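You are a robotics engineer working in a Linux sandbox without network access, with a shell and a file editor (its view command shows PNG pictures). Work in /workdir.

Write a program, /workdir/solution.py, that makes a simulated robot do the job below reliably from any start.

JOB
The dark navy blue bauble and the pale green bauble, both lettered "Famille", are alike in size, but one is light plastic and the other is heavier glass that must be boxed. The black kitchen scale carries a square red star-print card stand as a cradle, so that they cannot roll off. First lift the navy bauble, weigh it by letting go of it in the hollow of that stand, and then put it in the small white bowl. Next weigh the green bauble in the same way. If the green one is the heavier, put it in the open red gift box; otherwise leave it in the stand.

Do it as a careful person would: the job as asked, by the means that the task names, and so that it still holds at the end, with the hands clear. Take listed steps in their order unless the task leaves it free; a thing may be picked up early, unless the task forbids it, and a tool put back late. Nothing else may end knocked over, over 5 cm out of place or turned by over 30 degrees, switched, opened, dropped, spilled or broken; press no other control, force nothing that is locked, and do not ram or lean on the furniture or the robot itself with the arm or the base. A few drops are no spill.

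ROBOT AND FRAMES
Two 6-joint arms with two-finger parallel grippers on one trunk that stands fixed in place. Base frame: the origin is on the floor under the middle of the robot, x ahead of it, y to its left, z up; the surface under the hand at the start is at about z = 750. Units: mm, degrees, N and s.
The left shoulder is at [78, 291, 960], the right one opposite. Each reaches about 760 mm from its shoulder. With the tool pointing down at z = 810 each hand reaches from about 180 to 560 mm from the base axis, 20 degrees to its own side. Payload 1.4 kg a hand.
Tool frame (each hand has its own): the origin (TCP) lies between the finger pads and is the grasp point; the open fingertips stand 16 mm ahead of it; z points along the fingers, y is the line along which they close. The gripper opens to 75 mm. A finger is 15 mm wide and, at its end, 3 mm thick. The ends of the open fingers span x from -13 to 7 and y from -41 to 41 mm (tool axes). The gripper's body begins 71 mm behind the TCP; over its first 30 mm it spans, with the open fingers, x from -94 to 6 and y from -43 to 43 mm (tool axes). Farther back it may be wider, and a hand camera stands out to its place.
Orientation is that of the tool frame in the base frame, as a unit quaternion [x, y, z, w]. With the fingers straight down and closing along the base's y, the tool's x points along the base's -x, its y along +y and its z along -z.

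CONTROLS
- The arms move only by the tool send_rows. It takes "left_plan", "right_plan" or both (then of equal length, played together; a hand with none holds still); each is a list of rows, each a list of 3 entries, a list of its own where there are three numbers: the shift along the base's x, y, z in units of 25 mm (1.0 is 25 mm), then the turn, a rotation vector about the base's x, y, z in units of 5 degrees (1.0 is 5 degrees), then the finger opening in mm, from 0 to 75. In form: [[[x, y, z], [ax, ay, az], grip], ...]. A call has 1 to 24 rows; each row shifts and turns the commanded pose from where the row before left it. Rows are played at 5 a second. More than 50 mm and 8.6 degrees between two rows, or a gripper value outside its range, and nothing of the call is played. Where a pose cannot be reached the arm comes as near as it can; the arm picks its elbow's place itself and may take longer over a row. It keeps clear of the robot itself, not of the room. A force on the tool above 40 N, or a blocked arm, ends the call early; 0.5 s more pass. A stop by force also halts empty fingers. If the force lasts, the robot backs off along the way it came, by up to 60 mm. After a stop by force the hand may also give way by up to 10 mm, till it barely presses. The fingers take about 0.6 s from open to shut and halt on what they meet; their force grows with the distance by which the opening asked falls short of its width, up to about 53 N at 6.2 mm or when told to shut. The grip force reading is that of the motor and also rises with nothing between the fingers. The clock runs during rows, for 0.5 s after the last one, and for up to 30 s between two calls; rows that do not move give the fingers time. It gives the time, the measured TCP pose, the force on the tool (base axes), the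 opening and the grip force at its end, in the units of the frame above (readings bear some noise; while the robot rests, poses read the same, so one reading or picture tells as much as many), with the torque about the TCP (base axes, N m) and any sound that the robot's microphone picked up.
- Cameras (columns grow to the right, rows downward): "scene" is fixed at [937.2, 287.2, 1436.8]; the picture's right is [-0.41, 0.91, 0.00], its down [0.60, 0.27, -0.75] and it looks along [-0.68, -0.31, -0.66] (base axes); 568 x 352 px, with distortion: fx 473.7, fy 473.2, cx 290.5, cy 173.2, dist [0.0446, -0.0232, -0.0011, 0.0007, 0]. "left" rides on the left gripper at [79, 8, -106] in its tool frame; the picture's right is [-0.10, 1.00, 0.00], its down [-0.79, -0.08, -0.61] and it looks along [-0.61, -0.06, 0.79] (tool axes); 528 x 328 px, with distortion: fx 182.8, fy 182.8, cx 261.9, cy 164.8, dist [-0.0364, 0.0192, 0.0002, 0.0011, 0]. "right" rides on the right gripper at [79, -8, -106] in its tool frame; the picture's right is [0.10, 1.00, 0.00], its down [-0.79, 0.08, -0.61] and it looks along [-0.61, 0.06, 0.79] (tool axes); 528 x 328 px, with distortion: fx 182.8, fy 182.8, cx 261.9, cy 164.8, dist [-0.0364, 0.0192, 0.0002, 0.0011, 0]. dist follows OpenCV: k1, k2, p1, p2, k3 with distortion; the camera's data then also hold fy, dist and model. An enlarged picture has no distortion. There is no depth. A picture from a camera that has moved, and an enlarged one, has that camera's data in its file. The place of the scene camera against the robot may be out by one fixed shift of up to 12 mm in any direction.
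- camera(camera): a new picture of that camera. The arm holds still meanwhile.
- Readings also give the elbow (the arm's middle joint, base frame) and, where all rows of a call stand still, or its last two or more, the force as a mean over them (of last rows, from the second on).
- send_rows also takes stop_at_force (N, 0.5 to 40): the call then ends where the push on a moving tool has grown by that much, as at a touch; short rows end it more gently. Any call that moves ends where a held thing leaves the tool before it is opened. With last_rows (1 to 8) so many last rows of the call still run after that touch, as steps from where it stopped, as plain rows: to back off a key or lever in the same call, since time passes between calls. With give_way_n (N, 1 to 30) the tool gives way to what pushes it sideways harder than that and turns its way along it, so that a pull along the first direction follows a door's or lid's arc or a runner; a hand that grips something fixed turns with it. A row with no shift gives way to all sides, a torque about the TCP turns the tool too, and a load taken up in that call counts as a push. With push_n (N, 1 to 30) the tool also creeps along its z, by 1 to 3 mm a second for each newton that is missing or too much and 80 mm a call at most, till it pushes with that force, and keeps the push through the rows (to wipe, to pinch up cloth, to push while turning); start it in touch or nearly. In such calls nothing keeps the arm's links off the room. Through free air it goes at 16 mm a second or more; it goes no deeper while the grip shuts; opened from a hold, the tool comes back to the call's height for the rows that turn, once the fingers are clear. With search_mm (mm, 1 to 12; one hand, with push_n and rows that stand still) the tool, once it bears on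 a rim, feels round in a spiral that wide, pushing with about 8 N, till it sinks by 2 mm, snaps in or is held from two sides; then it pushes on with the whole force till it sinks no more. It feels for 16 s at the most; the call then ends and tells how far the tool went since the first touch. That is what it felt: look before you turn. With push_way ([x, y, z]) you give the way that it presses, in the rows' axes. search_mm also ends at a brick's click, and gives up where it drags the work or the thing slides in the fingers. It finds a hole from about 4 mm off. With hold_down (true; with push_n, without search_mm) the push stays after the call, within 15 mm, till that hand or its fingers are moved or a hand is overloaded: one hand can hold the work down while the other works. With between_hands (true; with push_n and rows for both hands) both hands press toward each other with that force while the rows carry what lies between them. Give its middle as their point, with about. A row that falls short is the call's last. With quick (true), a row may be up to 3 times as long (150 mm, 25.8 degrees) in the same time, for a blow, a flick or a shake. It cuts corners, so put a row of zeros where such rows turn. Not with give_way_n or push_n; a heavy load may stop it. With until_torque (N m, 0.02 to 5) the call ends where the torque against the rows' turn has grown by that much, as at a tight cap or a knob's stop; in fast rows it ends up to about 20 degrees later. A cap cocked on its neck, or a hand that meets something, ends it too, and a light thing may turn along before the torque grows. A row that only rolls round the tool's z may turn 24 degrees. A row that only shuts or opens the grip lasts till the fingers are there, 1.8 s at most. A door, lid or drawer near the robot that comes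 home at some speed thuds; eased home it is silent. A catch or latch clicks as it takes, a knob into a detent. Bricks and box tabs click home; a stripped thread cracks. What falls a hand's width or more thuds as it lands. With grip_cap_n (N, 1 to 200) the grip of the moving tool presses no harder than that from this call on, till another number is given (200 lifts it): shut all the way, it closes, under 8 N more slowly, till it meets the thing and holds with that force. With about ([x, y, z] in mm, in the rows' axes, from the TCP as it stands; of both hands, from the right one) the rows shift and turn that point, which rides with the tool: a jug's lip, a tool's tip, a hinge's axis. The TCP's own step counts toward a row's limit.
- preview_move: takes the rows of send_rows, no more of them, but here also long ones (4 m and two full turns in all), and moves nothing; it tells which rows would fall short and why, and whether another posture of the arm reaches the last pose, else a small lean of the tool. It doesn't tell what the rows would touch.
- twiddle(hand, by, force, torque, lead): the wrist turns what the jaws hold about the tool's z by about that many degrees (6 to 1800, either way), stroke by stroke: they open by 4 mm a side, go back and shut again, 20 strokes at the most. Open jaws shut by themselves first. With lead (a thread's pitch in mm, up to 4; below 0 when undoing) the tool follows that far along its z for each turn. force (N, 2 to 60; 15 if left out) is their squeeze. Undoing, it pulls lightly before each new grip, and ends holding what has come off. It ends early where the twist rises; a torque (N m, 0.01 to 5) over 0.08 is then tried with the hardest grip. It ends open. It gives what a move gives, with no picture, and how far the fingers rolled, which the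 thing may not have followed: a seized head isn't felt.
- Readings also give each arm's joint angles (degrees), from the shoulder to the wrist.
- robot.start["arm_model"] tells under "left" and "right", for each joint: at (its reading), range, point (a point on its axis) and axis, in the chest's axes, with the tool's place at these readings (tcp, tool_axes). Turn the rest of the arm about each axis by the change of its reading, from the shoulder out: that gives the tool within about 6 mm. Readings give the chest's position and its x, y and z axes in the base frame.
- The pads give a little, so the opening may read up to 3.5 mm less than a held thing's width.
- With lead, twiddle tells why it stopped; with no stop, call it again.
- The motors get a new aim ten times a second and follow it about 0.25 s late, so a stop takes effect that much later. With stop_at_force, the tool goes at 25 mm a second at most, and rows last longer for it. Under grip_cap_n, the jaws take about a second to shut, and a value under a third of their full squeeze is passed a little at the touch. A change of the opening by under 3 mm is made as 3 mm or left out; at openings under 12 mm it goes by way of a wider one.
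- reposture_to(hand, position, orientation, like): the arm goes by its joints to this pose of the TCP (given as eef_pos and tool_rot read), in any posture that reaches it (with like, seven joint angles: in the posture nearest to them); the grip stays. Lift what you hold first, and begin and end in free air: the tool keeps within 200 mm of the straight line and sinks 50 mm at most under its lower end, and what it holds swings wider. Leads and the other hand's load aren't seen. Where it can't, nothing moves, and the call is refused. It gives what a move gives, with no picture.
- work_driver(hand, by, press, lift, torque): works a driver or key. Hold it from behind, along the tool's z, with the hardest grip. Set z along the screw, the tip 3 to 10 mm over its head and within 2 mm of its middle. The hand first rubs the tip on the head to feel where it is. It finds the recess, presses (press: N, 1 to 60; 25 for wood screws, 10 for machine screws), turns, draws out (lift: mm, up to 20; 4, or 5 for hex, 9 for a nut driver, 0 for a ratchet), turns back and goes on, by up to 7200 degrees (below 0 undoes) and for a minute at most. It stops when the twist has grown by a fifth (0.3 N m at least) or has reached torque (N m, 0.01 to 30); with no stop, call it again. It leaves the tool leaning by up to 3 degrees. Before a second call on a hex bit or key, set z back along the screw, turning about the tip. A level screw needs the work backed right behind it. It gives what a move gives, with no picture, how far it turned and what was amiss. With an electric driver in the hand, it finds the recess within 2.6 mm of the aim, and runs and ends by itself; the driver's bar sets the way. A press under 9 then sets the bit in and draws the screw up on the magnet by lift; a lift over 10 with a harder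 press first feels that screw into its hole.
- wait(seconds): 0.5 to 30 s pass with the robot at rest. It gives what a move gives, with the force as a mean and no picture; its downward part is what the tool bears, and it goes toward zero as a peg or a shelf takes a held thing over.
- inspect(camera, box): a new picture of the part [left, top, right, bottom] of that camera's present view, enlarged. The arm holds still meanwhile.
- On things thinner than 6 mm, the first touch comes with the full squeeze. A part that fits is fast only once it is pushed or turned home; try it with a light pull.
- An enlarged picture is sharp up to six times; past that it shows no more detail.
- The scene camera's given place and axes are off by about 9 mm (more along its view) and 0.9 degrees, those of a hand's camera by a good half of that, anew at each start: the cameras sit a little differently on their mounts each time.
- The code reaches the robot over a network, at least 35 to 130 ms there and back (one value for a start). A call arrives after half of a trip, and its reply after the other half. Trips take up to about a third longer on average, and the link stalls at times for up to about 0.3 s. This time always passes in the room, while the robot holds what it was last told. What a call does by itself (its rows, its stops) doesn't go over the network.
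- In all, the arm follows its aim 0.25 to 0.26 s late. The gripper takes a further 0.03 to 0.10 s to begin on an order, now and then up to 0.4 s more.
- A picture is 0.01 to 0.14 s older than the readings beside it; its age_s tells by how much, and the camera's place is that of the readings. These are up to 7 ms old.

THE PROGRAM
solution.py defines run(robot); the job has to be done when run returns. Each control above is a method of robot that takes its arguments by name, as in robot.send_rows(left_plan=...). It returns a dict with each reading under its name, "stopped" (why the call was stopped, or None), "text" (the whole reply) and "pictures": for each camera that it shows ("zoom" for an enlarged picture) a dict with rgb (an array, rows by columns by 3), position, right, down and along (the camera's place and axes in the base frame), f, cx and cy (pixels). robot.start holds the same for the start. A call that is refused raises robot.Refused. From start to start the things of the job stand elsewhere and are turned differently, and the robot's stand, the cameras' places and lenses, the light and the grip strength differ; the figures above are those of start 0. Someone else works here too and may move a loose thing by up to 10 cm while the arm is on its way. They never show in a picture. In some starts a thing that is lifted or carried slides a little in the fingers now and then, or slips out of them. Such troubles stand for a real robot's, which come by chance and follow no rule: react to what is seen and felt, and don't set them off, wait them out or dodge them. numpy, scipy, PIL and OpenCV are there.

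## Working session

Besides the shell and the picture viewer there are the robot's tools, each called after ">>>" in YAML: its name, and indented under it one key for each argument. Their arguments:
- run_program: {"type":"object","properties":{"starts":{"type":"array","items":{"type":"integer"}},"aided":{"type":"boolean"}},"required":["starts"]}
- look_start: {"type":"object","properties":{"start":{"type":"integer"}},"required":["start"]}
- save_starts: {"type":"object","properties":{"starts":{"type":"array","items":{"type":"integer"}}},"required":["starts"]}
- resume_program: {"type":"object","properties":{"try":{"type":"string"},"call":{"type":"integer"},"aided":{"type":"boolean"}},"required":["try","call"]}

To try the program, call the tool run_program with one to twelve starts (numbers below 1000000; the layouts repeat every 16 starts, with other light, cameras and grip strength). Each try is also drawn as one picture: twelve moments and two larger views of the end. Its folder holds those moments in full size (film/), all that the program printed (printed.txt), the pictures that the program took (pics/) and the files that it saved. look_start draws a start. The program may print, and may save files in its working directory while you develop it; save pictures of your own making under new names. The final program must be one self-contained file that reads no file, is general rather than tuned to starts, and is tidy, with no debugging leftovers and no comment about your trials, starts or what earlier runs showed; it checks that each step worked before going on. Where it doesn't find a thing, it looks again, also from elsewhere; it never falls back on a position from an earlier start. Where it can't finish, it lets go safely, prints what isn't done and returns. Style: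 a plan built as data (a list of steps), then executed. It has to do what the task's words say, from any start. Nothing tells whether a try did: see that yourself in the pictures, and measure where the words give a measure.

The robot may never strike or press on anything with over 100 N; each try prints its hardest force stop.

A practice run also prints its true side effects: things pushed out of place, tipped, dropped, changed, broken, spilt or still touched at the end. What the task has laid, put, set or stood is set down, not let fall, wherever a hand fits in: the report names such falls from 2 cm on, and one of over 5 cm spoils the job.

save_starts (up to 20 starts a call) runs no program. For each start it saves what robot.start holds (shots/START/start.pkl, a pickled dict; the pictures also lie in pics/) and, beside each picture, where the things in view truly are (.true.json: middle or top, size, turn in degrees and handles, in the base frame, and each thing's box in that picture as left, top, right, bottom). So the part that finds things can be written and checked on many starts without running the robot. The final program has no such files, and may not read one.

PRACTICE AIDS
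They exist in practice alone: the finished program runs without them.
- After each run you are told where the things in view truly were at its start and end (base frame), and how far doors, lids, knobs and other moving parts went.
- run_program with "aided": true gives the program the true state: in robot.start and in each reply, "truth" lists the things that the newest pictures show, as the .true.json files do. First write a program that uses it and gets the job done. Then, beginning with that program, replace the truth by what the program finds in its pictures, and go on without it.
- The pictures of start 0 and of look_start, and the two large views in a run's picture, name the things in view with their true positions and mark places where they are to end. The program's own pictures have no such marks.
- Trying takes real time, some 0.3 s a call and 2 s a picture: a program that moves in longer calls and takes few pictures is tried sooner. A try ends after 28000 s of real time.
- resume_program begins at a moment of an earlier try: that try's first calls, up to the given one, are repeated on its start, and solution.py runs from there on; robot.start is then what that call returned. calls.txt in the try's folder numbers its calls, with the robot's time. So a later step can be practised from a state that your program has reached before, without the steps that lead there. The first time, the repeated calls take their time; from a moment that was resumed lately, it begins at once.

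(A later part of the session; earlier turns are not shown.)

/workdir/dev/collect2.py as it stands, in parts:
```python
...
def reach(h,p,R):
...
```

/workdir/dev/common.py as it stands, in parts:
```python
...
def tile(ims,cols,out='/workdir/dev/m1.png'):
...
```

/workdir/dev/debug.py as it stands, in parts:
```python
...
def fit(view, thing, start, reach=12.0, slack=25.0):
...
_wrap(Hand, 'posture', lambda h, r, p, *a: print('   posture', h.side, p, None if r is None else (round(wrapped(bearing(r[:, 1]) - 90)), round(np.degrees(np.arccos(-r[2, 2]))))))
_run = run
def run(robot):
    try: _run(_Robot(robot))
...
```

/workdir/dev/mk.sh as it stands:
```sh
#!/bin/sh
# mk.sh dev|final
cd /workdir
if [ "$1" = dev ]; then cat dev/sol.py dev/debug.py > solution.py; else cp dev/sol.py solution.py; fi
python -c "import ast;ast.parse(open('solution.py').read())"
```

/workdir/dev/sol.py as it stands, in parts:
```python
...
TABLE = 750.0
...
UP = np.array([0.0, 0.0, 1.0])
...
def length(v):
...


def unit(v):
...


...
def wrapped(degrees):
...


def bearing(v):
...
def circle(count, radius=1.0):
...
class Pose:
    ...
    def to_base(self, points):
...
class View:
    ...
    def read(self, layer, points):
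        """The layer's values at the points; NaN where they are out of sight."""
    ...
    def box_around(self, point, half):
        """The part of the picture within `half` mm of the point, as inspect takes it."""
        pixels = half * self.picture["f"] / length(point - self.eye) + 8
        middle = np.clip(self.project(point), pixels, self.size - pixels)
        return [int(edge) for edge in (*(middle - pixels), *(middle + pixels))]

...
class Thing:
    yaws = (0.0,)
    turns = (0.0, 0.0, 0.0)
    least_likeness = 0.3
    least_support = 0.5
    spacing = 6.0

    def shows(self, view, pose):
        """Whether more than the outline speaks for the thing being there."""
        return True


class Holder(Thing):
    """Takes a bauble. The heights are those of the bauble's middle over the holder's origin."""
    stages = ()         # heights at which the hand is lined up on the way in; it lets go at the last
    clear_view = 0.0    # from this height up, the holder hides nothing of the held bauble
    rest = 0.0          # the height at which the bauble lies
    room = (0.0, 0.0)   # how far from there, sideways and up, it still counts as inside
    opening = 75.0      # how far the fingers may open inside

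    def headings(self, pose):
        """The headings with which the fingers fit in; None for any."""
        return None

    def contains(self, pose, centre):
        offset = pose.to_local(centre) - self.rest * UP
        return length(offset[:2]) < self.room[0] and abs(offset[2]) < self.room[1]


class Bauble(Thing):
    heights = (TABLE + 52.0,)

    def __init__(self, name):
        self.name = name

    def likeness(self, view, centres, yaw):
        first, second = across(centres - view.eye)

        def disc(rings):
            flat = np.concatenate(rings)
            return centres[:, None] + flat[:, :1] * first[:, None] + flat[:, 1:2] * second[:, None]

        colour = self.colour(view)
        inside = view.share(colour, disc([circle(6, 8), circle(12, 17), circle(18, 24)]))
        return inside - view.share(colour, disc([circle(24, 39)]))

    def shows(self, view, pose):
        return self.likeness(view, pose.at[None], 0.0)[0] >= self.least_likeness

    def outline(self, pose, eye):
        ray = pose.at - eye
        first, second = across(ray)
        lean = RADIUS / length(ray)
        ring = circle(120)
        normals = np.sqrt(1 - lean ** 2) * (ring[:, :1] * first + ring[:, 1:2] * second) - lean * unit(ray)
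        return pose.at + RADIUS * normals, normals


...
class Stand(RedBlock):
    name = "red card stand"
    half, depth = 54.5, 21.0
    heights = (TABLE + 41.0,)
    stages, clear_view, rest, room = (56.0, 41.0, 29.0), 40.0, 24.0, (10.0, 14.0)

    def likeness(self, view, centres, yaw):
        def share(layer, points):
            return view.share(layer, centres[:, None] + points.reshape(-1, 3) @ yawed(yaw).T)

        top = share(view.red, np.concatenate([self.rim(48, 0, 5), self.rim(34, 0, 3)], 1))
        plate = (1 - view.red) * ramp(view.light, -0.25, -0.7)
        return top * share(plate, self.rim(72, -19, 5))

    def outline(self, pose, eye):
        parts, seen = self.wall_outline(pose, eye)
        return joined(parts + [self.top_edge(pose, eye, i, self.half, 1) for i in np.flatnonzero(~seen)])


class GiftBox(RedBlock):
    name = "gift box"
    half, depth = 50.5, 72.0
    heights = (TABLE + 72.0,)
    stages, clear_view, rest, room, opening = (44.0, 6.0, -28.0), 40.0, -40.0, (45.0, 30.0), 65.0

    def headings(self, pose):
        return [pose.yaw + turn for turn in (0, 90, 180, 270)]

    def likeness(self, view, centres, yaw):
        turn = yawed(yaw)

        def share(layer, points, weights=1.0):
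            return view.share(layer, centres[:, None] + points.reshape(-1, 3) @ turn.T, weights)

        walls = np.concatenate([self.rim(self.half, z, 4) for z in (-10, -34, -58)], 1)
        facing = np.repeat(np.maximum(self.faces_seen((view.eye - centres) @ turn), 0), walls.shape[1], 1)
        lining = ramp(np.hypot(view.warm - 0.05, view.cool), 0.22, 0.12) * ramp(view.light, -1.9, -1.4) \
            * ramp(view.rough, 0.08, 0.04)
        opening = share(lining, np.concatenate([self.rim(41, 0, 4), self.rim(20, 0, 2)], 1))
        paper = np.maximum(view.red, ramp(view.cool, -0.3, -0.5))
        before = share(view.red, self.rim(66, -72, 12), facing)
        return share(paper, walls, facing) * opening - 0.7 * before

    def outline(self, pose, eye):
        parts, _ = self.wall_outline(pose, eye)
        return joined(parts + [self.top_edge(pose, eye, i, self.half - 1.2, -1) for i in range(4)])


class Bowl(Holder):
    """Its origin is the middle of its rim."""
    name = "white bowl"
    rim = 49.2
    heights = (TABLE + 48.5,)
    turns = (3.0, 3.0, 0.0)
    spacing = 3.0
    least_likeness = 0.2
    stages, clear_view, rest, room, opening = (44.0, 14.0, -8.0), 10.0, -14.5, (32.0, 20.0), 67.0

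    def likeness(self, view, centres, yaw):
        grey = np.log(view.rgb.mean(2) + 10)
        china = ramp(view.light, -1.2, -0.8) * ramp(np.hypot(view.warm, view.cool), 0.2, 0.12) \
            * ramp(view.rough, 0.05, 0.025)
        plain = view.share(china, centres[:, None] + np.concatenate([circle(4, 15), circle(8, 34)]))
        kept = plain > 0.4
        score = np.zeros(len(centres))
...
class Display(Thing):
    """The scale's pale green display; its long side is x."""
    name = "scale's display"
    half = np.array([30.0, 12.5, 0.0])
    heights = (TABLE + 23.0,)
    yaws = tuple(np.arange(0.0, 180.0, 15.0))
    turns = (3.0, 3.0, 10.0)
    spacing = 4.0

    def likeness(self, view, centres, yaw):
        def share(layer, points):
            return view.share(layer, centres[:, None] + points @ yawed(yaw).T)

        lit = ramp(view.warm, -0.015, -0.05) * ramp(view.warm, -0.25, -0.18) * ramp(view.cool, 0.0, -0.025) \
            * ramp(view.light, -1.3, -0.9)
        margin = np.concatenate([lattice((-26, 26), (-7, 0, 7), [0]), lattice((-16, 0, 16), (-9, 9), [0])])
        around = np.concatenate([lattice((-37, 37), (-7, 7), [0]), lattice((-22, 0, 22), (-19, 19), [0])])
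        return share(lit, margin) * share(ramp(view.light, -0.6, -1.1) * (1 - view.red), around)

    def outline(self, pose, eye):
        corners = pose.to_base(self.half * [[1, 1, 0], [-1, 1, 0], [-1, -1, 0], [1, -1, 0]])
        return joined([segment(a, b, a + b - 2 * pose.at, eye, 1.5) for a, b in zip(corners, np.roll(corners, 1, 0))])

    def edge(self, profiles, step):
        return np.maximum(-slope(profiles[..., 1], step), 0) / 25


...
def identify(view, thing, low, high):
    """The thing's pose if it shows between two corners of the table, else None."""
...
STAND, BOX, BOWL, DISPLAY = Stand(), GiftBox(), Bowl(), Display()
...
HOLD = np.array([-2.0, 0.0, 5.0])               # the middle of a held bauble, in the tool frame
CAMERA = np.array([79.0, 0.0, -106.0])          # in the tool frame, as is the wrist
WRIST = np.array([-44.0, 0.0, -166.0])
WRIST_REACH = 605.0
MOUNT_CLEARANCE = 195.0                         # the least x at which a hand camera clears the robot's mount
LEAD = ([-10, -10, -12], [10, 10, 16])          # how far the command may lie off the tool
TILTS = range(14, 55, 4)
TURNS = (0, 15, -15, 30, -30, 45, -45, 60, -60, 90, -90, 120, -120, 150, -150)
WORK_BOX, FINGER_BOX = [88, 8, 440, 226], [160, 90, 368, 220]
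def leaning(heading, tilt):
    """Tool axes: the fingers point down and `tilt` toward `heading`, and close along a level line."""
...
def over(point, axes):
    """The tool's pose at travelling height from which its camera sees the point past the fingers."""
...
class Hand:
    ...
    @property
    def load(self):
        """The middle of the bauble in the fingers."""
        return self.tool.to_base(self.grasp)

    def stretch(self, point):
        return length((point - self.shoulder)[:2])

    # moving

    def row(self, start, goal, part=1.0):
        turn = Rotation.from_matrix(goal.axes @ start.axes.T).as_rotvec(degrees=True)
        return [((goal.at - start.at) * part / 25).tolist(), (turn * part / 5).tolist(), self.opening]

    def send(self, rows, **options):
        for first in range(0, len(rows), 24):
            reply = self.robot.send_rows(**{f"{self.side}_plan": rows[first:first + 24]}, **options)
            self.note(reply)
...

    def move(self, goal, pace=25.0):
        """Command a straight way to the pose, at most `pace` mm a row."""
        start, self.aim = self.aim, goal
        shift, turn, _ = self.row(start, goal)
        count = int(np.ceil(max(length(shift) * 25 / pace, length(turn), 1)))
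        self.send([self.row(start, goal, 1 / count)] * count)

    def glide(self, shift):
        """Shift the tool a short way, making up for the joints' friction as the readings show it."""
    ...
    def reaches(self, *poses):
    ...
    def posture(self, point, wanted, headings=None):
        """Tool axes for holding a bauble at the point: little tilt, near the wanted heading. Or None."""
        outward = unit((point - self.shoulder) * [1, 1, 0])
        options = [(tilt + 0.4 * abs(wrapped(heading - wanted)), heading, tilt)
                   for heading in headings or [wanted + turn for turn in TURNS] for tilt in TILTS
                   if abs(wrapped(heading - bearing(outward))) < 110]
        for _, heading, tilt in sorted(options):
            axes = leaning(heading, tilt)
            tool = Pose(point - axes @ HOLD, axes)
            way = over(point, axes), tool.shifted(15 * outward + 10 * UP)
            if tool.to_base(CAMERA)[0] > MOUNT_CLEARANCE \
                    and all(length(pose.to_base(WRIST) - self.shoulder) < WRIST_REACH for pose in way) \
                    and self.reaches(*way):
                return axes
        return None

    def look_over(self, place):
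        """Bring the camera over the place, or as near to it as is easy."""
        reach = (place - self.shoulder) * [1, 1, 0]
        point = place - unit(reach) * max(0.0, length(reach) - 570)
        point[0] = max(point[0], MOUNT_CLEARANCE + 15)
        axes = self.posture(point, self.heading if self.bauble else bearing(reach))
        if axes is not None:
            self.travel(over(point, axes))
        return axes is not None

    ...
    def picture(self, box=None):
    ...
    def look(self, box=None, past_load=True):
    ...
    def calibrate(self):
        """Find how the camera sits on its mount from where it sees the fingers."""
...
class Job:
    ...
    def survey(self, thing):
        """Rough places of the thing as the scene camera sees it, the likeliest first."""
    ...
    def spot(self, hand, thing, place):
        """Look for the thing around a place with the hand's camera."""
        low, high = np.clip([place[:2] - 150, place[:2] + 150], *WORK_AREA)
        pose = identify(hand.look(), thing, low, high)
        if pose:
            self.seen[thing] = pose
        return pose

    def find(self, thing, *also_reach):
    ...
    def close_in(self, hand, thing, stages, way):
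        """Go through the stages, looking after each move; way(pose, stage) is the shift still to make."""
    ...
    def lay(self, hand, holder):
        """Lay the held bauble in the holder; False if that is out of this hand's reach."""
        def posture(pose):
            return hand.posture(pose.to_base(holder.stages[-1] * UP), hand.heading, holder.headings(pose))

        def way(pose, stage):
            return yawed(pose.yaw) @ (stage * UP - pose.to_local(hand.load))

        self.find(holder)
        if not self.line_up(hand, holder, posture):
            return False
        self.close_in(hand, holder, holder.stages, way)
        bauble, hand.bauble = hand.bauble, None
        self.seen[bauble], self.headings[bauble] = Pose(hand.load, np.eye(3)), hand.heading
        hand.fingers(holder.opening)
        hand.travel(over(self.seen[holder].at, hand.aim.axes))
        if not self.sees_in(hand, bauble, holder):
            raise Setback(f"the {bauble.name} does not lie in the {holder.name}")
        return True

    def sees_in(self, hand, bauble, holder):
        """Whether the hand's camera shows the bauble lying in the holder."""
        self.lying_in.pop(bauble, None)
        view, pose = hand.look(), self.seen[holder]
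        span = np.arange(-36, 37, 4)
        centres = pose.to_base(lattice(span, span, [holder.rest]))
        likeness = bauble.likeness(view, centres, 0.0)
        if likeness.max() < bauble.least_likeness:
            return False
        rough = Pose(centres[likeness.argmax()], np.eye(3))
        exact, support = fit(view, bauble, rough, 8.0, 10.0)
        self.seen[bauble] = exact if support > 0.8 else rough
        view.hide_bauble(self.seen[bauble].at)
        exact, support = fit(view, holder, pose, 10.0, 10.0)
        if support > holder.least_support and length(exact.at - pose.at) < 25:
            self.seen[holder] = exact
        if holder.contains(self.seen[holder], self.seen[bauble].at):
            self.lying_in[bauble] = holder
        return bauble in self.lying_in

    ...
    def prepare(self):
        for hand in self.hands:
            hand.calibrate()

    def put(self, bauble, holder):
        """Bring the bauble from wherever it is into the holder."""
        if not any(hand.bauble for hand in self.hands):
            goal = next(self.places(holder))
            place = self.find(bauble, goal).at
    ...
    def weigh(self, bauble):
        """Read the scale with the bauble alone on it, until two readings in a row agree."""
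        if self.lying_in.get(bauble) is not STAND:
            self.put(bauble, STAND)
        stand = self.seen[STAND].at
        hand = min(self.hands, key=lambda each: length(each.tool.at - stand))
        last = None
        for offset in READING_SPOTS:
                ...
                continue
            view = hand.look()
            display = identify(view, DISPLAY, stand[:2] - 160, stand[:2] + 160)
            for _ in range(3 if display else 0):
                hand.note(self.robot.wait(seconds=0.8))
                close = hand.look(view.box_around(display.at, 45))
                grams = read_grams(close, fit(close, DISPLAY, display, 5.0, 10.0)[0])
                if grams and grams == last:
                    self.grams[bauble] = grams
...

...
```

```bash
cd /workdir/dev; python - <<'EOF'
s=open('sol.py').read()
def rep(a,b):
    global s
    assert s.count(a)==1,(s.count(a),a)
    s=s.replace(a,b)
rep('''WRIST_REACH = 605.0
''','''EASY_SPAN, FULL_SPAN = 480.0, 510.0             # shoulder to wrist; a straight arm is unsteady
''')
rep("TILTS = range(14, 55, 4)","TILTS = range(14, 55, 2)")
rep('''    # moving
''','''    def span(self, tool):
        """How far the wrist's first joint lies from the shoulder's hinge with the tool at this pose."""
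        wrist = tool.to_base(WRIST) - self.shoulder
        outward = unit(wrist * [1, 1, 0])
        lean = unit((tool.axes[:, 2] @ outward) * outward + tool.axes[2, 2] * UP)
        return length(wrist - 74 * lean - 20 * outward)

    # moving
''')
rep('''        """Command a straight way to the pose, at most `pace` mm a row."""
        start, self.aim = self.aim, goal
        shift, turn, _ = self.row(start, goal)
        count = int(np.ceil(max(length(shift) * 25 / pace, length(turn), 1)))
        self.send([self.row(start, goal, 1 / count)] * count)
''','''        """Command a straight way to the pose, easing in and out, at about `pace` mm a row."""
        start, self.aim = self.aim, goal
        shift, turn, _ = self.row(start, goal)
        count = int(max(length(shift) * 25 / pace, length(turn))) + 2
        parts = np.diff(-np.cos(np.linspace(0, np.pi, count + 1))) / 2
        self.send([self.row(start, goal, part) for part in (*parts, 0.0)])
''')
rep("def move(self, goal, pace=25.0):","def move(self, goal, pace=20.0):")
a=s.index('        outward = unit((point - self.shoulder) * [1, 1, 0])\n        options'); b=s.index('    def look_over')
s=s[:a]+'''        options = []
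        for heading in headings or [wanted + turn for turn in TURNS]:
            for tilt in TILTS if abs(wrapped(heading - bearing(point - self.shoulder))) < 110 else ():
                axes = leaning(heading, tilt)
                way = over(point, axes), Pose(point - axes @ HOLD, axes)
                span = max(map(self.span, way))
                if span < FULL_SPAN and way[1].to_base(CAMERA)[0] > MOUNT_CLEARANCE:
                    cost = tilt + 1.5 * max(tilt - 36, 0) + 0.6 * max(span - EASY_SPAN, 0)
                    options.append((cost + 0.4 * abs(wrapped(heading - wanted)), way))
        options.sort(key=lambda option: option[0])
        return next((way[1].axes for _, way in options[:30] if self.reaches(*way)), None)

'''+s[b:]
rep('"""Tool axes for holding a bauble at the point: little tilt, near the wanted heading. Or None."""','''"""Tool axes for holding a bauble at the point, or None if it is out of reach.

        The best have little tilt (which keeps the camera high), a bent elbow and the wanted heading.
        """''')
rep('''    stages = ()         # heights at which the hand is lined up on the way in; it lets go at the last
''','''    stages = ()         # heights at which the hand is lined up on the way in
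    release = 0.0       # the height at which it lets go
''')
rep("stages, clear_view, rest, room = (56.0, 41.0, 29.0), 40.0, 24.0, (10.0, 14.0)","stages, release, clear_view = (56.0, 40.0, 31.0), 29.0, 35.0\n    rest, room = 24.0, (10.0, 14.0)")
rep("stages, clear_view, rest, room, opening = (44.0, 6.0, -28.0), 40.0, -40.0, (45.0, 30.0), 65.0","stages, release, clear_view = (46.0, 12.0, -10.0), -28.0, 40.0\n    rest, room, opening = -40.0, (45.0, 30.0), 65.0")
rep("stages, clear_view, rest, room, opening = (44.0, 14.0, -8.0), 10.0, -14.5, (32.0, 20.0), 67.0","stages, release, clear_view = (46.0, 14.0), -5.0, 10.0\n    rest, room, opening = -14.5, (32.0, 20.0), 67.0")
rep("pose.to_base(holder.stages[-1] * UP)","pose.to_base(holder.release * UP)")
rep('''        self.close_in(hand, holder, holder.stages, way)
''','''        self.close_in(hand, holder, holder.stages, way)
        hand.glide(way(self.seen[holder], holder.release))
''')
rep('''        pose = identify(hand.look(), thing, low, high)
        if pose:
            self.seen[thing] = pose
        return pose
''','''        view = hand.look()
        pose = identify(view, thing, low, high)
        if pose:
            exact, support = fit(hand.look(view.box_around(pose.at, thing.extent)), thing, pose, 6.0)
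            self.seen[thing] = pose = exact if support >= thing.least_support else pose
        return pose
''')
rep('''    spacing = 6.0

    def shows''','''    spacing = 6.0
    extent = 90.0

    def shows''')
rep('''    heights = (TABLE + 52.0,)
''','''    heights = (TABLE + 52.0,)
    extent = 45.0
''')
rep('''    spacing = 4.0
''','''    spacing = 4.0
    extent = 45.0
''')
rep("view.box_around(display.at, 45)","view.box_around(display.at, DISPLAY.extent)")
rep('''        pixels = half * self.picture["f"] / length(point - self.eye) + 8
''','''        pixels = min(half * self.picture["f"] / length(point - self.eye) + 8, 140)
''')
rep("view, pose = hand.look(), self.seen[holder]","view, pose = hand.look(WORK_BOX), self.seen[holder]")
rep('''            hand.calibrate()

''','''            hand.calibrate()
        for thing in (STAND, BOWL, BOX):
            for place in self.survey(thing)[:1]:
                self.seen[thing] = Pose(place, np.eye(3))

''')
open('sol.py','w').write(s)
d=open('debug.py').read()
d=d.replace("_run = run\n","""_glide = Hand.glide
def _g(self, shift):
    goal = self.tool.at + shift; tr = []; old = self.note
    def note(r): old(r); tr.append(self.tool.at - goal)
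    self.note = note
    try: _glide(self, shift)
    finally:
        del self.note; print('       glide', shift, '->', *[str(np.round(t).astype(int)).replace('  ', ' ') for t in tr], 'lead', self.aim.at - self.tool.at)
Hand.glide = _g
_run = run
""")
open('debug.py','w').write(d)
EOF
./mk.sh dev
```

```text
(no output)
```

>>> run_program:
  starts: [0]
  aided: true

```text
start 0: the program ran to its end; ended at 419 s after 396 calls; force stops 0; side effects: none; picture: runs/009_start0/film.png
truly, at the start (base frame, mm): bauble middle [541.0, -47.0, 814.0], turned -27.0 degrees; red star-print card stand top [381.0, 81.0, 785.0], turned -93.0 degrees; bead bowl top [368.0, 269.0, 754.0], turned 99.0 degrees; bauble middle [642.0, -45.0, 801.0], turned -32.0 degrees; gift box top [373.0, -99.0, 754.0], turned -7.0 degrees; gift box middle [373.0, -99.0, 786.0], turned -7.0 degrees; christmas disc price card middle [377.0, -234.0, 787.0], turned -72.0 degrees; kitchen scale tare button middle [277.0, 26.0, 774.0], slid to -0.0 (shut 0.0, open 2.0); star-print card stand middle [381.0, 81.0, 781.0], turned -90.0 degrees; kitchen scale middle [363.0, 80.0, 761.0], turned -90.0 degrees; weighing bowl middle [368.0, 269.0, 774.0], turned 99.0 degrees; acrylic disc middle [444.0, -287.0, 751.0], turned -52.0 degrees; bauble cap middle [557.0, -15.0, 823.0], turned -27.0 degrees; bauble middle [570.0, -153.0, 787.0], turned -32.0 degrees; bauble middle [553.0, -223.0, 790.0], turned -33.0 degrees; acrylic disc middle [367.0, -353.0, 751.0], turned -60.0 degrees
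truly, at the end (base frame, mm): bauble middle [358.0, 270.0, 784.0], turned -25.0 degrees; red star-print card stand top [380.0, 87.0, 784.0], turned -93.0 degrees; bead bowl top [367.0, 270.0, 754.0], turned 100.0 degrees; bauble middle [378.0, -101.0, 782.0], turned -72.0 degrees; bauble cap middle [372.0, 304.0, 778.0], turned -25.0 degrees; christmas disc price card middle [377.0, -234.0, 787.0], turned -72.0 degrees; weighing bowl middle [367.0, 270.0, 774.0], turned 100.0 degrees; wooden peg middle [263.0, -413.0, 746.0], turned -90.0 degrees; acrylic disc middle [367.0, -353.0, 751.0], turned -60.0 degrees; acrylic disc middle [400.0, -456.0, 751.0], turned -70.0 degrees; acrylic disc middle [444.0, -287.0, 751.0], turned -52.0 degrees; acrylic disc middle [469.0, -391.0, 751.0], turned -62.0 degrees; eighteen euro price card middle [335.0, -548.0, 753.0], turned -86.0 degrees; gift box middle [372.0, -101.0, 786.0], turned -8.0 degrees; bauble cap middle [443.0, -579.0, 830.0], turned -56.0 degrees; star-print card stand middle [380.0, 87.0, 781.0], turned -90.0 degrees
truly, parts that move: kitchen scale tare button slides from 0 (shut) to 2 (open) mm: -0 at the start, -0 to -0 on the way, -0 at the end
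 lead [ 6.7  7.5 18.4]
   [333 349.8] track r green bau [389.1  86.  812.1] sup 1.00 tool [-5.1  0.3  1.4] true [383.  89. 814.]
       glide [1.4 1.  4.4] -> [-1 0 -2] [ 0 0 -1] lead [ 7.   7.1 17. ]
   [336 352.3] track r green bau [388.8  85.9 812. ] sup 1.00 tool [-1.6 -0.2  3.9] true [383.  89. 814.]
     grasp [ 3.1 -0.2  6.6] fit [ 3.1 -0.2  6.6] sup 1.00 gap 59.2
       glide [ 0.  0. 48.] -> [ -2 -2 -44] [ -2 -2 -34] [ 1  1 -18] [ 1  0 -10] [ 0 0 -8] [ 1 0 -7] [ 0 0 -6] [ 0 0 -6] lead [ 6.5  7.  22.2]
     grasp [2.8 0.6 8.6] fit [2.8 0.6 8.6] sup 1.00 gap 59.2
   posture right [386. -92. 822.] (24, 14)
   [352 371.0] spot r gift box [ 365.4 -118.7  848.2] sup 0.64 off [15.4 24.2 48.8] true [ 5.  6. 80.] at [373. -99. 822.]
   posture right [ 364.8 -118.1  820.2] (-8, 14)
   [356 373.9] spot r gift box [ 371.5 -101.4  817. ] sup 1.00 off [-14.4 -19.  108.3] true [-15. -18. 106.] at [373. -99. 822.]
   posture right [ 370.3 -101.1  789. ] (-8, 14)
   [360 375.8] spot r gift box [ 371.2 -100.2  816.6] sup 1.00 off [-6.9 -4.3 85.7] true [-8. -4. 84.] at [373. -99. 822.]
       glide [  6.9   4.3 -39.7] -> [-5 -3 26] [-2 0 12] [1 1 1] lead [2.7 3.2 9. ]
     grasp [ 6.2 -0.6  6.4] fit [ 6.2 -0.6  6.4] sup 1.00 gap 59.2
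   [365 380.5] track r gift box [ 373.2 -101.5  817.3] sup 1.00 off [-3.7  0.5 47.4] true [-1.  1. 44.] at [373. -99. 822.]
       glide [ 3.7 -0.5 -1.4] -> [-3 0 -2] [-1 -1 -2] [ 1 -1 0] lead [ 6.8  5.5 13.5]
     grasp [ 6.4 -0.1  6.1] fit [ 6.4 -0.1  6.1] sup 1.00 gap 59.2
   [370 384.4] track r gift box [ 373.7 -101.8  817.7] sup 1.00 off [ 0.   0.1 46.1] true [ 3.  1. 43.] at [373. -99. 822.]
       glide [ -0.   -0.1 -34.1] -> [ 3 2 27] [ 0 -1 11] [0 1 0] lead [ 4.1  3.3 10. ]
   [374 389.0] track r gift box [ 374.5 -101.5  818.2] sup 1.00 off [ 0.9  0.4 11.1] true [4. 1. 9.] at [373. -99. 822.]
       glide [ -0.9  -0.4 -21.1] -> [ 2 0 12] [ 1 0 -1] lead [2.1 3.1 9.6]
   [377 392.0] track r gift box [ 375.7 -102.2  818.3] sup 0.96 off [  0.5   0.4 -11.1] true [  3.   1. -13.] at [373. -99. 822.]
       glide [ -0.5  -0.4 -16.9] -> [0 0 8] [0 0 0] lead [3.2 3.7 9.7]
       glide [ 0.  0. 48.] -> [ -4 -3 -47] [ -2 -1 -29] [ 0  0 -16] [ 1 0 -5] [ 0 1 -4] [ 0 1 -4] [ 1 0 -3] [ 1 0 -2] lead [ 5.2  5.6 17.5]
   sees_in True [  0.8  -0.7 -32.3]
Done: put the green bauble in the box.
   posture left [365.3 271.1 791. ] (-5, 14)
   sees_in True [-11.2  -2.  -15.5]
Done: see that the navy bauble is in the bowl.
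Done: take the hands clear.
```

```bash
cd /workdir; cat runs/009_start0/printed.txt | cut -c1-150
```

```text
   calib right [ 0.7 -1.4  0.4] 0.97 [1.03, 1.0, 0.93]
   calib left [-1.9 -1.6 -2.1] 1.0 [1.04, 1.0, 0.92]
   survey red card stand [394.  92. 791.] [338.  92. 791.] [394.   4. 791.]
   survey white bowl [383.  269.  798.5] [434.  269.  798.5] [ 431.  -280.   798.5]
   survey gift box [386. -92. 822.] [378.  76. 822.] [ 538. -180.  822.]
Done: get the hands and their cameras ready.
   survey navy bauble [548. -40. 802.]
   posture right [548. -40. 802.] (28, 26)
   [14 13.2] spot r navy baub [539.8 -47.6 807.6] sup 1.00 tool [32.7 -2.9 97.6] true [541. -47. 814.]
   posture right [539.8 -47.6 807.6] (28, 26)
   [18 14.9] spot r navy baub [540.4 -47.9 808.2] sup 1.00 tool [18.2 -1.8 93.4] true [541. -47. 814.]
       glide [ -3.   -3.4 -38.8] -> [ 2 3 28] [ 1 1 15] [-1 0 0] lead [ 1.6 -0.5  4.4]
   [22 19.5] track r navy baub [544.5 -49.2 806.9] sup 1.00 tool [-4.5 -2.8 62.5] true [541. -47. 814.]
       glide [ 4.2 -0.9 -1.2] -> [-1 1 4] [1 1 4] [ 1 -1 0] [ 1 -1 0] [ 1 -1 0] lead [-0.6  0.4 -3.3]
   [28 25.7] track r navy baub [543.7 -48.4 806.8] sup 1.00 tool [-0.6  2.  59.5] true [541. -47. 814.]
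       glide [ 10.8   7.9 -29.7] -> [-11 -6 21] [-2 -3 10] [-1 -1 0] [2 0 0] [2 1 0] [ 0 0 -4] [-2 -1 -4] lead [0.8 2.4 4.4]
   [36 34.9] track r navy baub [544.1 -47.6 808.3] sup 1.00 tool [-7.6  0.4 22.7] true [541. -47. 814.]
       glide [2.7 1.9 6.3] -> [0 0 1] lead [0.6 2.8 3.5]
   [38 36.3] track r navy baub [543.5 -47.9 808.7] sup 1.00 tool [-1.   0.5 27.2] true [541. -47. 814.]
       glide [  7.5   4.6 -20.4] -> [-4 -2 17] [0 0 2] [ 1 0 -1] lead [ 0.6  2.9 -4. ]
   [42 40.7] track r navy baub [543.9 -47.7 809.3] sup 1.00 tool [-2.5 -0.1  3.4] true [541. -47. 814.]
     grasp [-1.  -0.4  3. ] fit [-1.  -0.4  3. ] sup 1.00 gap 59.2
       glide [ 0.  0. 48.] -> [ -2 -1 -46] [ -2 -1 -28] [ 2  1 -11] [-1 -1 -4] [1 1 3] [0 0 3] [0 1 2] [0 1 1] lead [0.1 1.6 5.3]
     grasp [-6.5  1.5 11.8] fit [-6.5  1.5 11.8] sup 0.91 gap 58.1
   posture right [394.  92. 791.] (28, 20)
   [58 59.9] spot r red card  [377.9  78.9 790.6] sup 1.00 off [  8.3   5.2 107.9] true [ -3.    6.  119.5] at [381.   81.  791.5]
   posture right [378.7  80.2 819.6] (28, 20)
   [62 61.9] spot r red card  [378.3  78.2 790.6] sup 1.00 off [-8.6 -5.5 98.6] true [-19.   -7.  110.5] at [381.   81.  791.5]
       glide [  8.6   5.5 -42.6] -> [-6 -3 40] [-2 0 17] [-1 1 0] [-1 -1 -2] [-1 -1 -2] [ 0 0 -1] lead [ 2.  -0.1 -2.6]
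     grasp [-5.9  0.7 10.8] fit [-5.9  0.7 10.8] sup 0.88 gap 58.1
   [70 70.7] track r red card  [381.6  76.8 790.3] sup 1.00 off [-2.2  2.  56.5] true [-12.    0.   67.5] at [381.   81.  791.5]
       glide [  2.2  -2.  -16.5] -> [ 0 3 13] [2 0 1] [ 1 -1 -3] [ 0 -1 -3] [-1 -2 -1] [0 1 1] lead [-0.4  1.5 -2.7]
     grasp [-5.6  0.6 10.8] fit [-5.6  0.6 10.8] sup 0.92 gap 58.1
   [78 78.7] track r red card  [380.7  78.1 790.5] sup 1.00 off [ 1.3 -0.4 40.8] true [-8.  -3.  52.5] at [381.   81.  791.5]
       glide [-1.3  0.4 -9.8] -> [2 1 6] [ 0 0 -1] lead [-2.4  0.2 -7.3]
   [81 81.6] track r red card  [380.3  78.7 790.4] sup 1.00 off [ 0.8 -0.5 30. ] true [-9.  -4.  41.5] at [381.   81.  791.5]
       glide [-0.8  0.5 -1. ] -> [1 0 0] lead [-3.   0.4 -7.1]
       glide [ 0.  0. 48.] -> [ -3 -4 -48] [ 1  1 -25] [ -1 -1 -18] [1 1 3] [1 2 4] [-1 0 0] lead [-0.7  2.1  5.1]
   sees_in True [ 2.7  1.3 21.9]
Done: lay the navy bauble in the stand.
   posture right [342.6  79.8 819.5] (53, 16)
   posture right [342.6  29.8 819.5] (49, 14)
With the navy bauble the scale shows 24 g.
Done: weigh the navy bauble.
   posture left [385.9  81.9 811.2] (-34, 14)
   [113 117.0] spot l navy baub [381.2  86.3 810.3] sup 1.00 tool [ 29.2   1.9 102.7] true [385.  86. 814.]
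   posture left [381.2  86.3 810.3] (28, 14)
   [117 121.1] spot l navy baub [381.3  88.8 810.4] sup 0.97 tool [ 21.2   3.  101.3] true [385.  86. 814.]
       glide [-12.6  -3.3 -45.7] -> [11 3 35] [ 4 1 15] [-1 0 0] lead [-0.1  1.6 -5.2]
   [121 125.9] track l navy baub [383.6  87.1 808.6] sup 0.97 tool [-3.4 -2.6 62.8] true [385.  86. 814.]
       glide [ 3.  -1.4 -2.3] -> [-2 3 -3] [ 1 -1 -1] [ 1 -1 -1] [ 1 -1 -1] [ 0 -1 -1] lead [-1.8  1.8  1.2]
   [127 132.1] track l navy baub [384.   87.5 809. ] sup 0.97 tool [-3.1  0.5 59. ] true [385.  86. 814.]
       glide [  7.4   4.4 -30.9] -> [-5 -4 28] [-3 -1 9] [ 0 -1 0] lead [-1.1  3.6 -4.3]
   [131 136.7] track l navy baub [385.9  89.  809.6] sup 1.00 tool [-4.8  1.7 27.1] true [385.  86. 814.]
       glide [  6.4   5.1 -20.8] -> [-5 0 9] [-1 1 -1] [-1 0 -1] [ 2 -1 0] [ 1 -1 0] [ 1 0 -1] lead [-1.7  2.3  0.5]
   [138 144.5] track l navy baub [386.6  88.  809.9] sup 1.00 tool [-1.9 -0.4  4.1] true [385.  86. 814.]
     grasp [-3.6 -0.3  2.2] fit [-3.6 -0.3  2.2] sup 1.00 gap 58.8
       glide [ 0.  0. 48.] -> [ -2  2 -42] [ -1  0 -25] [ 1  0 -12] [0 0 0] lead [ 2.  -2.1  8.3]
     grasp [-4.  -0.2  2.3] fit [-4.  -0.2  2.3] sup 1.00 gap 58.8
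   posture left [383.  269.  798.5] (28, 14)
   [150 158.3] spot l white bow [365.1 270.  791.8] sup 0.99 off [ 17.7   1.1 109.2] true [ 15.    1.  108.5] at [368.  269.  798.5]
   posture left [364.9 270.  786.8] (28, 14)
   [154 160.0] spot l white bow [365.7 268.7 790.7] sup 1.00 off [ -0.6   3.5 110.7] true [ -3.    3.  109.5] at [368.  269.  798.5]
       glide [  0.6  -3.5 -64.7] -> [ 0 3 56] [ 0 2 41] [ 0 2 25] [ 0 0 12] [ 0 -1 0] lead [-1.7 -0.2 -2.3]
     grasp [-3.9 -0.5 -1.1] fit [-3.9 -0.5 -1.1] sup 1.00 gap 58.5
   [161 167.6] track l white bow [367.2 267.8 793.7] sup 1.00 off [-2.3 -1.1 46.4] true [-2.   0.  45.5] at [368.  269.  798.5]
       glide [  2.3   1.1 -32.4] -> [-1 0 23] [-1 0 10] [ 1 -1 1] lead [-2.8 -0.2 -3.1]
     grasp [-3.6 -0.3 -0.5] fit [-3.6 -0.3 -0.5] sup 1.00 gap 58.5
   [166 172.1] track l white bow [368.7 269.7 793.3] sup 1.00 off [ 0.5 -2.  14.4] true [ 1.  -1.  14.5] at [368.  269.  798.5]
       glide [ -0.5   2.  -19.4] -> [ 0 -2 9] [0 1 0] lead [-2.4 -0.4 -2.8]
       glide [ 0.  0. 48.] -> [ -6  0 -43] [ 0  0 -25] [ 0  0 -12] [ 0 1 -1] lead [ 2.4 -0.8  6.3]
   sees_in True [-12.4  -3.  -14. ]
Done: put the navy bauble in the bowl.
   survey green bauble [650. -34. 802.]
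   posture right [579.7 -65.7 802. ] (24, 30)
   [182 193.4] spot r green bau [639.8 -45.2 792.3] sup 1.00 tool [-23.2  -3.  149. ] true [642. -45. 801.]
   posture right [639.8 -45.2 792.3] (24, 36)
   [186 195.5] spot r green bau [641.2 -47.6 794.1] sup 1.00 tool [ 23.1  -2.9 123.7] true [642. -45. 801.]
       glide [ 16.7   4.3 -66.3] -> [-12 -3 59] [-9 -2 40] [-6 -1 28] [-3 -1 12] [-1 0 -1] [-1 -1 -2] [ 1 0 -1] lead [-0.2 -0.3 -5. ]
   [194 205.5] track r green bau [650.  -44.7 789.7] sup 0.99 tool [-6.4 -0.3 67.9] true [642. -45. 801.]
       glide [ 7.6  3.  -3.7] -> [0 0 2] [0 0 2] [ 1 -1 1] [1 0 0] lead [ -1.5   0.3 -10. ]
   [199 210.6] track r green bau [649.3 -45.2 790.7] sup 0.99 tool [-1.1  0.1 58.7] true [642. -45. 801.]
       glide [ 16.6   7.4 -25.9] -> [-11 -5  7] [1 0 2] [2 1 1] [ -4 -1 -11] [3 1 8] [-1 0 -3] lead [ 0.1  0.8 -1.4]
   [206 218.9] track r green bau [647.7 -46.9 794.4] sup 1.00 tool [-5.5 -0.8 20.4] true [642. -45. 801.]
       glide [-0.6 -1.2  7.4] -> [ 0 0 -8] [-4 -2 -9] [ 5 2 18] [ -3 -1 -12] [3 1 9] lead [-0.8  0.1  0. ]
   [212 225.9] track r green bau [649.2 -45.7 792.3] sup 1.00 tool [ 5.4  0.6 35.2] true [642. -45. 801.]
       glide [ -1.3   0.1 -11. ] -> [0 0 1] lead [-0.3  0.5 -0.9]
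   [214 227.4] track r green bau [647.6 -47.  794.1] sup 1.00 tool [-1.4 -0.4 25.4] true [642. -45. 801.]
       glide [ 10.6   4.2 -16.9] -> [-5 -1 14] [ 0 0 -1] lead [-0.6 -0.1 -5.5]
   [217 230.4] track r green bau [646.8 -48.6 796. ] sup 1.00 tool [-3.1 -1.2  2. ] true [642. -45. 801.]
       glide [-0.4 -1.5  3.1] -> [ 1 1 -4] [-1 0 -4] [-2 0 -2] [ 2 1 10] [-2 -1 -6] lead [ 2.  -1.3  1.3]
   [223 236.8] track r green bau [647.4 -48.8 796. ] sup 1.00 tool [-7.9 -0.4  1.8] true [642. -45. 801.]
       glide [2.9 0.8 6. ] -> [ 5 2 13] [-1 0 -5] [-1 -1 -5] [-1 -1 -1] lead [-0.3 -1.7 -1.9]
   [228 242.1] track r green bau [646.9 -48.5 796. ] sup 1.00 tool [-2.8  0.6  5. ] true [642. -45. 801.]
     grasp [-4.4 -0.3  2.4] fit [-4.4 -0.3  2.4] sup 1.00 gap 59.2
       glide [ 0.  0. 48.] -> [ -3 -2 -46] [6 3 1] [ -4 -2 -31] [1 0 2] [ -6 -3 -14] [-2 -1 5] [ 0 0 -1] [0 0 2] lead [ 7.5  3.1 10. ]
     grasp [-7.3  0.7  4.1] fit [-7.3  0.7  4.1] sup 1.00 gap 59.2
   posture right [382.6  79.8 789.5] (24, 18)
   [244 262.3] spot r red card  [379.6  83.6 790.5] sup 1.00 off [ -7.5 -12.1  92.4] true [-11.   -9.   94.5] at [381.   86.  791.5]
   posture right [380.4  84.6 819.5] (24, 20)
   [248 264.0] spot r red card  [379.8  83.5 790. ] sup 1.00 off [-13.5  -9.7  92.8] true [-17.   -7.   94.5] at [381.   86.  791.5]
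       glide [ 13.5   9.7 -36.8] -> [-9 -5 34] [-5 -2 12] [-2 0 1] [-1 -2 -3] [ 0 0 -2] [ 0 0 -1] lead [ 6.9  3.6 11.5]
     grasp [-6.7  0.8  1. ] fit [-6.7  0.8  1. ] sup 1.00 gap 58.8
   [256 272.6] track r red card  [382.8  82.3 790.4] sup 1.00 off [-4.   1.5 57.9] true [-6.   3.  59.5] at [381.   86.  791.5]
       glide [ 4.  -1.5 -1.9] -> [-1 -1 2] [ 1 0 -1] [ 1 0 -1] lead [ 5.6  5.1 11.2]
     grasp [-6.7  0.8  0.8] fit [-6.7  0.8  0.8] sup 1.00 gap 58.8
   [261 276.5] track r red card  [383.2  82.6 790.3] sup 1.00 off [ 0.3 -0.6 55.7] true [-2.   1.  56.5] at [381.   86.  791.5]
       glide [ -0.3   0.6 -15.7] -> [2 2 5] [-1 -1 -4] [-1 -1 -3] [-1 0 1] [0 1 2] lead [6.3 4.4 9.6]
     grasp [-4.8  0.1 -0.1] fit [-4.8  0.1 -0.1] sup 1.00 gap 58.8
   [268 283.1] track r red card  [382.8  82.7 790.7] sup 1.00 off [-0.5 -0.3 41.9] true [-1.   2.  43.5] at [381.   86.  791.5]
       glide [  0.5   0.3 -10.9] -> [2 3 4] [-1 -2 -4] [-1 -1 -2] [0 0 0] lead [ 6.5  4.6 12.9]
   [273 288.4] track r red card  [383.8  82.7 789.8] sup 1.00 off [-0.7  0.1 31.4] true [-1.   2.  31.5] at [381.   86.  791.5]
       glide [ 0.7 -0.1 -2.4] -> [0 1 4] [2 2 3] [ 0 0 -2] [-1 -1 -3] [-1 -2 -3] lead [ 6.8  5.1 15.2]
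       glide [ 0.  0. 48.] -> [ 0 -2 -42] [ 0  0 -32] [ 0  0 -20] [ 1 0 -7] [ 0 0 -7] [ 0 0 -7] [ 0 1 -6] [ 0 1 -5] lead [ 5.7  5.4 20.8]
   sees_in True [ 0.7  0.6 23.9]
Done: lay the green bauble in the stand.
   posture right [339.9  83.8 819.8] (54, 16)
With the green bauble the scale shows 28 g.
Done: weigh the green bauble.
   posture right [381.4  85.3 813.6] (50, 20)
   [301 316.7] spot r green bau [383.6  85.1 812.1] sup 1.00 tool [14.8 -3.2 92.7] true [383.  89. 814.]
   posture right [383.6  85.1 812.1] (24, 20)
   [305 319.4] spot r green bau [381.2  85.1 813.6] sup 1.00 tool [19.6  4.  89. ] true [383.  89. 814.]
       glide [-10.7  -0.3 -34.8] -> [ 6 0 23] [ 4 -1 11] [0 1 3] [ 0 1 -1] lead [ 3.4  3.8 10.5]
   [310 325.1] track r green bau [385.5  85.8 809.7] sup 0.99 tool [-5.1 -1.8 64.2] true [383.  89. 814.]
       glide [ 4.7  0.1 -2.8] -> [-3 0 2] [-1 0 -2] [-1 0 -2] [1 1 1] [1 1 1] lead [ 5.9  3.  10.1]
   [316 331.3] track r green bau [385.8  85.  810.6] sup 1.00 tool [-0.5 -1.5 59.6] true [383.  89. 814.]
       glide [  9.8   2.8 -31.1] -> [-7 -1 25] [-3 0 10] [0 0 1] lead [6.3 1.  5.3]
   [320 335.8] track r green bau [390.6  87.4 809. ] sup 1.00 tool [-5.9 -0.1 31. ] true [383.  89. 814.]
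       glide [ 4.7  2.  -2.3] -> [-2 -4 -6] [2 1 1] [2 1 1] [ 0 -1 -2] [ 0 0 -2] lead [ 4.5  5.3 12.4]
   [326 341.9] track r green bau [389.   86.8 810.7] sup 1.00 tool [-2.4  0.6 23.2] true [383.  89. 814.]
       glide [  6.1   3.3 -16.8] -> [-5 -4 10] [-1 2 0] [1 1 0] [ 1 1 -1] [-1 -1 -4] [-1 -2 -3] lead [ 6.7  7.5 18.4]
   [333 349.8] track r green bau [389.1  86.  812.1] sup 1.00 tool [-5.1  0.3  1.4] true [383.  89. 814.]
       glide [1.4 1.  4.4] -> [-1 0 -2] [ 0 0 -1] lead [ 7.   7.1 17. ]
   [336 352.3] track r green bau [388.8  85.9 812. ] sup 1.00 tool [-1.6 -0.2  3.9] true [383.  89. 814.]
     grasp [ 3.1 -0.2  6.6] fit [ 3.1 -0.2  6.6] sup 1.00 gap 59.2
       glide [ 0.  0. 48.] -> [ -2 -2 -44] [ -2 -2 -34] [ 1  1 -18] [ 1  0 -10] [ 0 0 -8] [ 1 0 -7] [ 0 0 -6] [ 0 0 -6] lead [ 6.5  7.  22.2]
     grasp [2.8 0.6 8.6] fit [2.8 0.6 8.6] sup 1.00 gap 59.2
   posture right [386. -92. 822.] (24, 14)
   [352 371.0] spot r gift box [ 365.4 -118.7  848.2] sup 0.64 off [15.4 24.2 48.8] true [ 5.  6. 80.] at [373. -99. 822.]
   posture right [ 364.8 -118.1  820.2] (-8, 14)
   [356 373.9] spot r gift box [ 371.5 -101.4  817. ] sup 1.00 off [-14.4 -19.  108.3] true [-15. -18. 106.] at [373. -99. 822.]
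   posture right [ 370.3 -101.1  789. ] (-8, 14)
   [360 375.8] spot r gift box [ 371.2 -100.2  816.6] sup 1.00 off [-6.9 -4.3 85.7] true [-8. -4. 84.] at [373. -99. 822.]
       glide [  6.9   4.3 -39.7] -> [-5 -3 26] [-2 0 12] [1 1 1] lead [2.7 3.2 9. ]
     grasp [ 6.2 -0.6  6.4] fit [ 6.2 -0.6  6.4] sup 1.00 gap 59.2
   [365 380.5] track r gift box [ 373.2 -101.5  817.3] sup 1.00 off [-3.7  0.5 47.4] true [-1.  1. 44.] at [373. -99. 822.]
       glide [ 3.7 -0.5 -1.4] -> [-3 0 -2] [-1 -1 -2] [ 1 -1 0] lead [ 6.8  5.5 13.5]
     grasp [ 6.4 -0.1  6.1] fit [ 6.4 -0.1  6.1] sup 1.00 gap 59.2
   [370 384.4] track r gift box [ 373.7 -101.8  817.7] sup 1.00 off [ 0.   0.1 46.1] true [ 3.  1. 43.] at [373. -99. 822.]
       glide [ -0.   -0.1 -34.1] -> [ 3 2 27] [ 0 -1 11] [0 1 0] lead [ 4.1  3.3 10. ]
   [374 389.0] track r gift box [ 374.5 -101.5  818.2] sup 1.00 off [ 0.9  0.4 11.1] true [4. 1. 9.] at [373. -99. 822.]
       glide [ -0.9  -0.4 -21.1] -> [ 2 0 12] [ 1 0 -1] lead [2.1 3.1 9.6]
   [377 392.0] track r gift box [ 375.7 -102.2  818.3] sup 0.96 off [  0.5   0.4 -11.1] true [  3.   1. -13.] at [373. -99. 822.]
       glide [ -0.5  -0.4 -16.9] -> [0 0 8] [0 0 0] lead [3.2 3.7 9.7]
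       glide [ 0.  0. 48.] -> [ -4 -3 -47] [ -2 -1 -29] [ 0  0 -16] [ 1 0 -5] [ 0 1 -4] [ 0 1 -4] [ 1 0 -3] [ 1 0 -2] lead [ 5.2  5.6 17.5]
   sees_in True [  0.8  -0.7 -32.3]
Done: put the green bauble in the box.
   posture left [365.3 271.1 791. ] (-5, 14)
   sees_in True [-11.2  -2.  -15.5]
Done: see that the navy bauble is in the bowl.
Done: take the hands clear.
```

```bash
cd /workdir; python - <<'EOF'
import pickle,numpy as np,cv2,sys
sys.path.insert(0,'dev')
from common import tile
L=pickle.load(open('runs/009_start0/fits.pkl','rb'));ims=[]
for e in L:
    if 'bauble' in e['thing'] and e['slack']==10 and e['reach']==9:
        im=cv2.imdecode(np.frombuffer(e['pic']['rgb'],np.uint8),1)
        im=np.clip(im*1.5,0,255).astype(np.uint8)
        for u in e['pts'][::2]: cv2.circle(im,tuple(int(round(x)) for x in u),1,(0,255,255),-1)
        im=im[:,90:440].copy();cv2.putText(im,f"{e['call']} {e['sup']:.2f}",(3,15),0,0.55,(255,255,0),1);ims.append(im)
print(len(ims));tile(ims[:4]+ims[4:8][1:3]+ims[8:10]+ims[13:17],4)
EOF
```

```text
17
```

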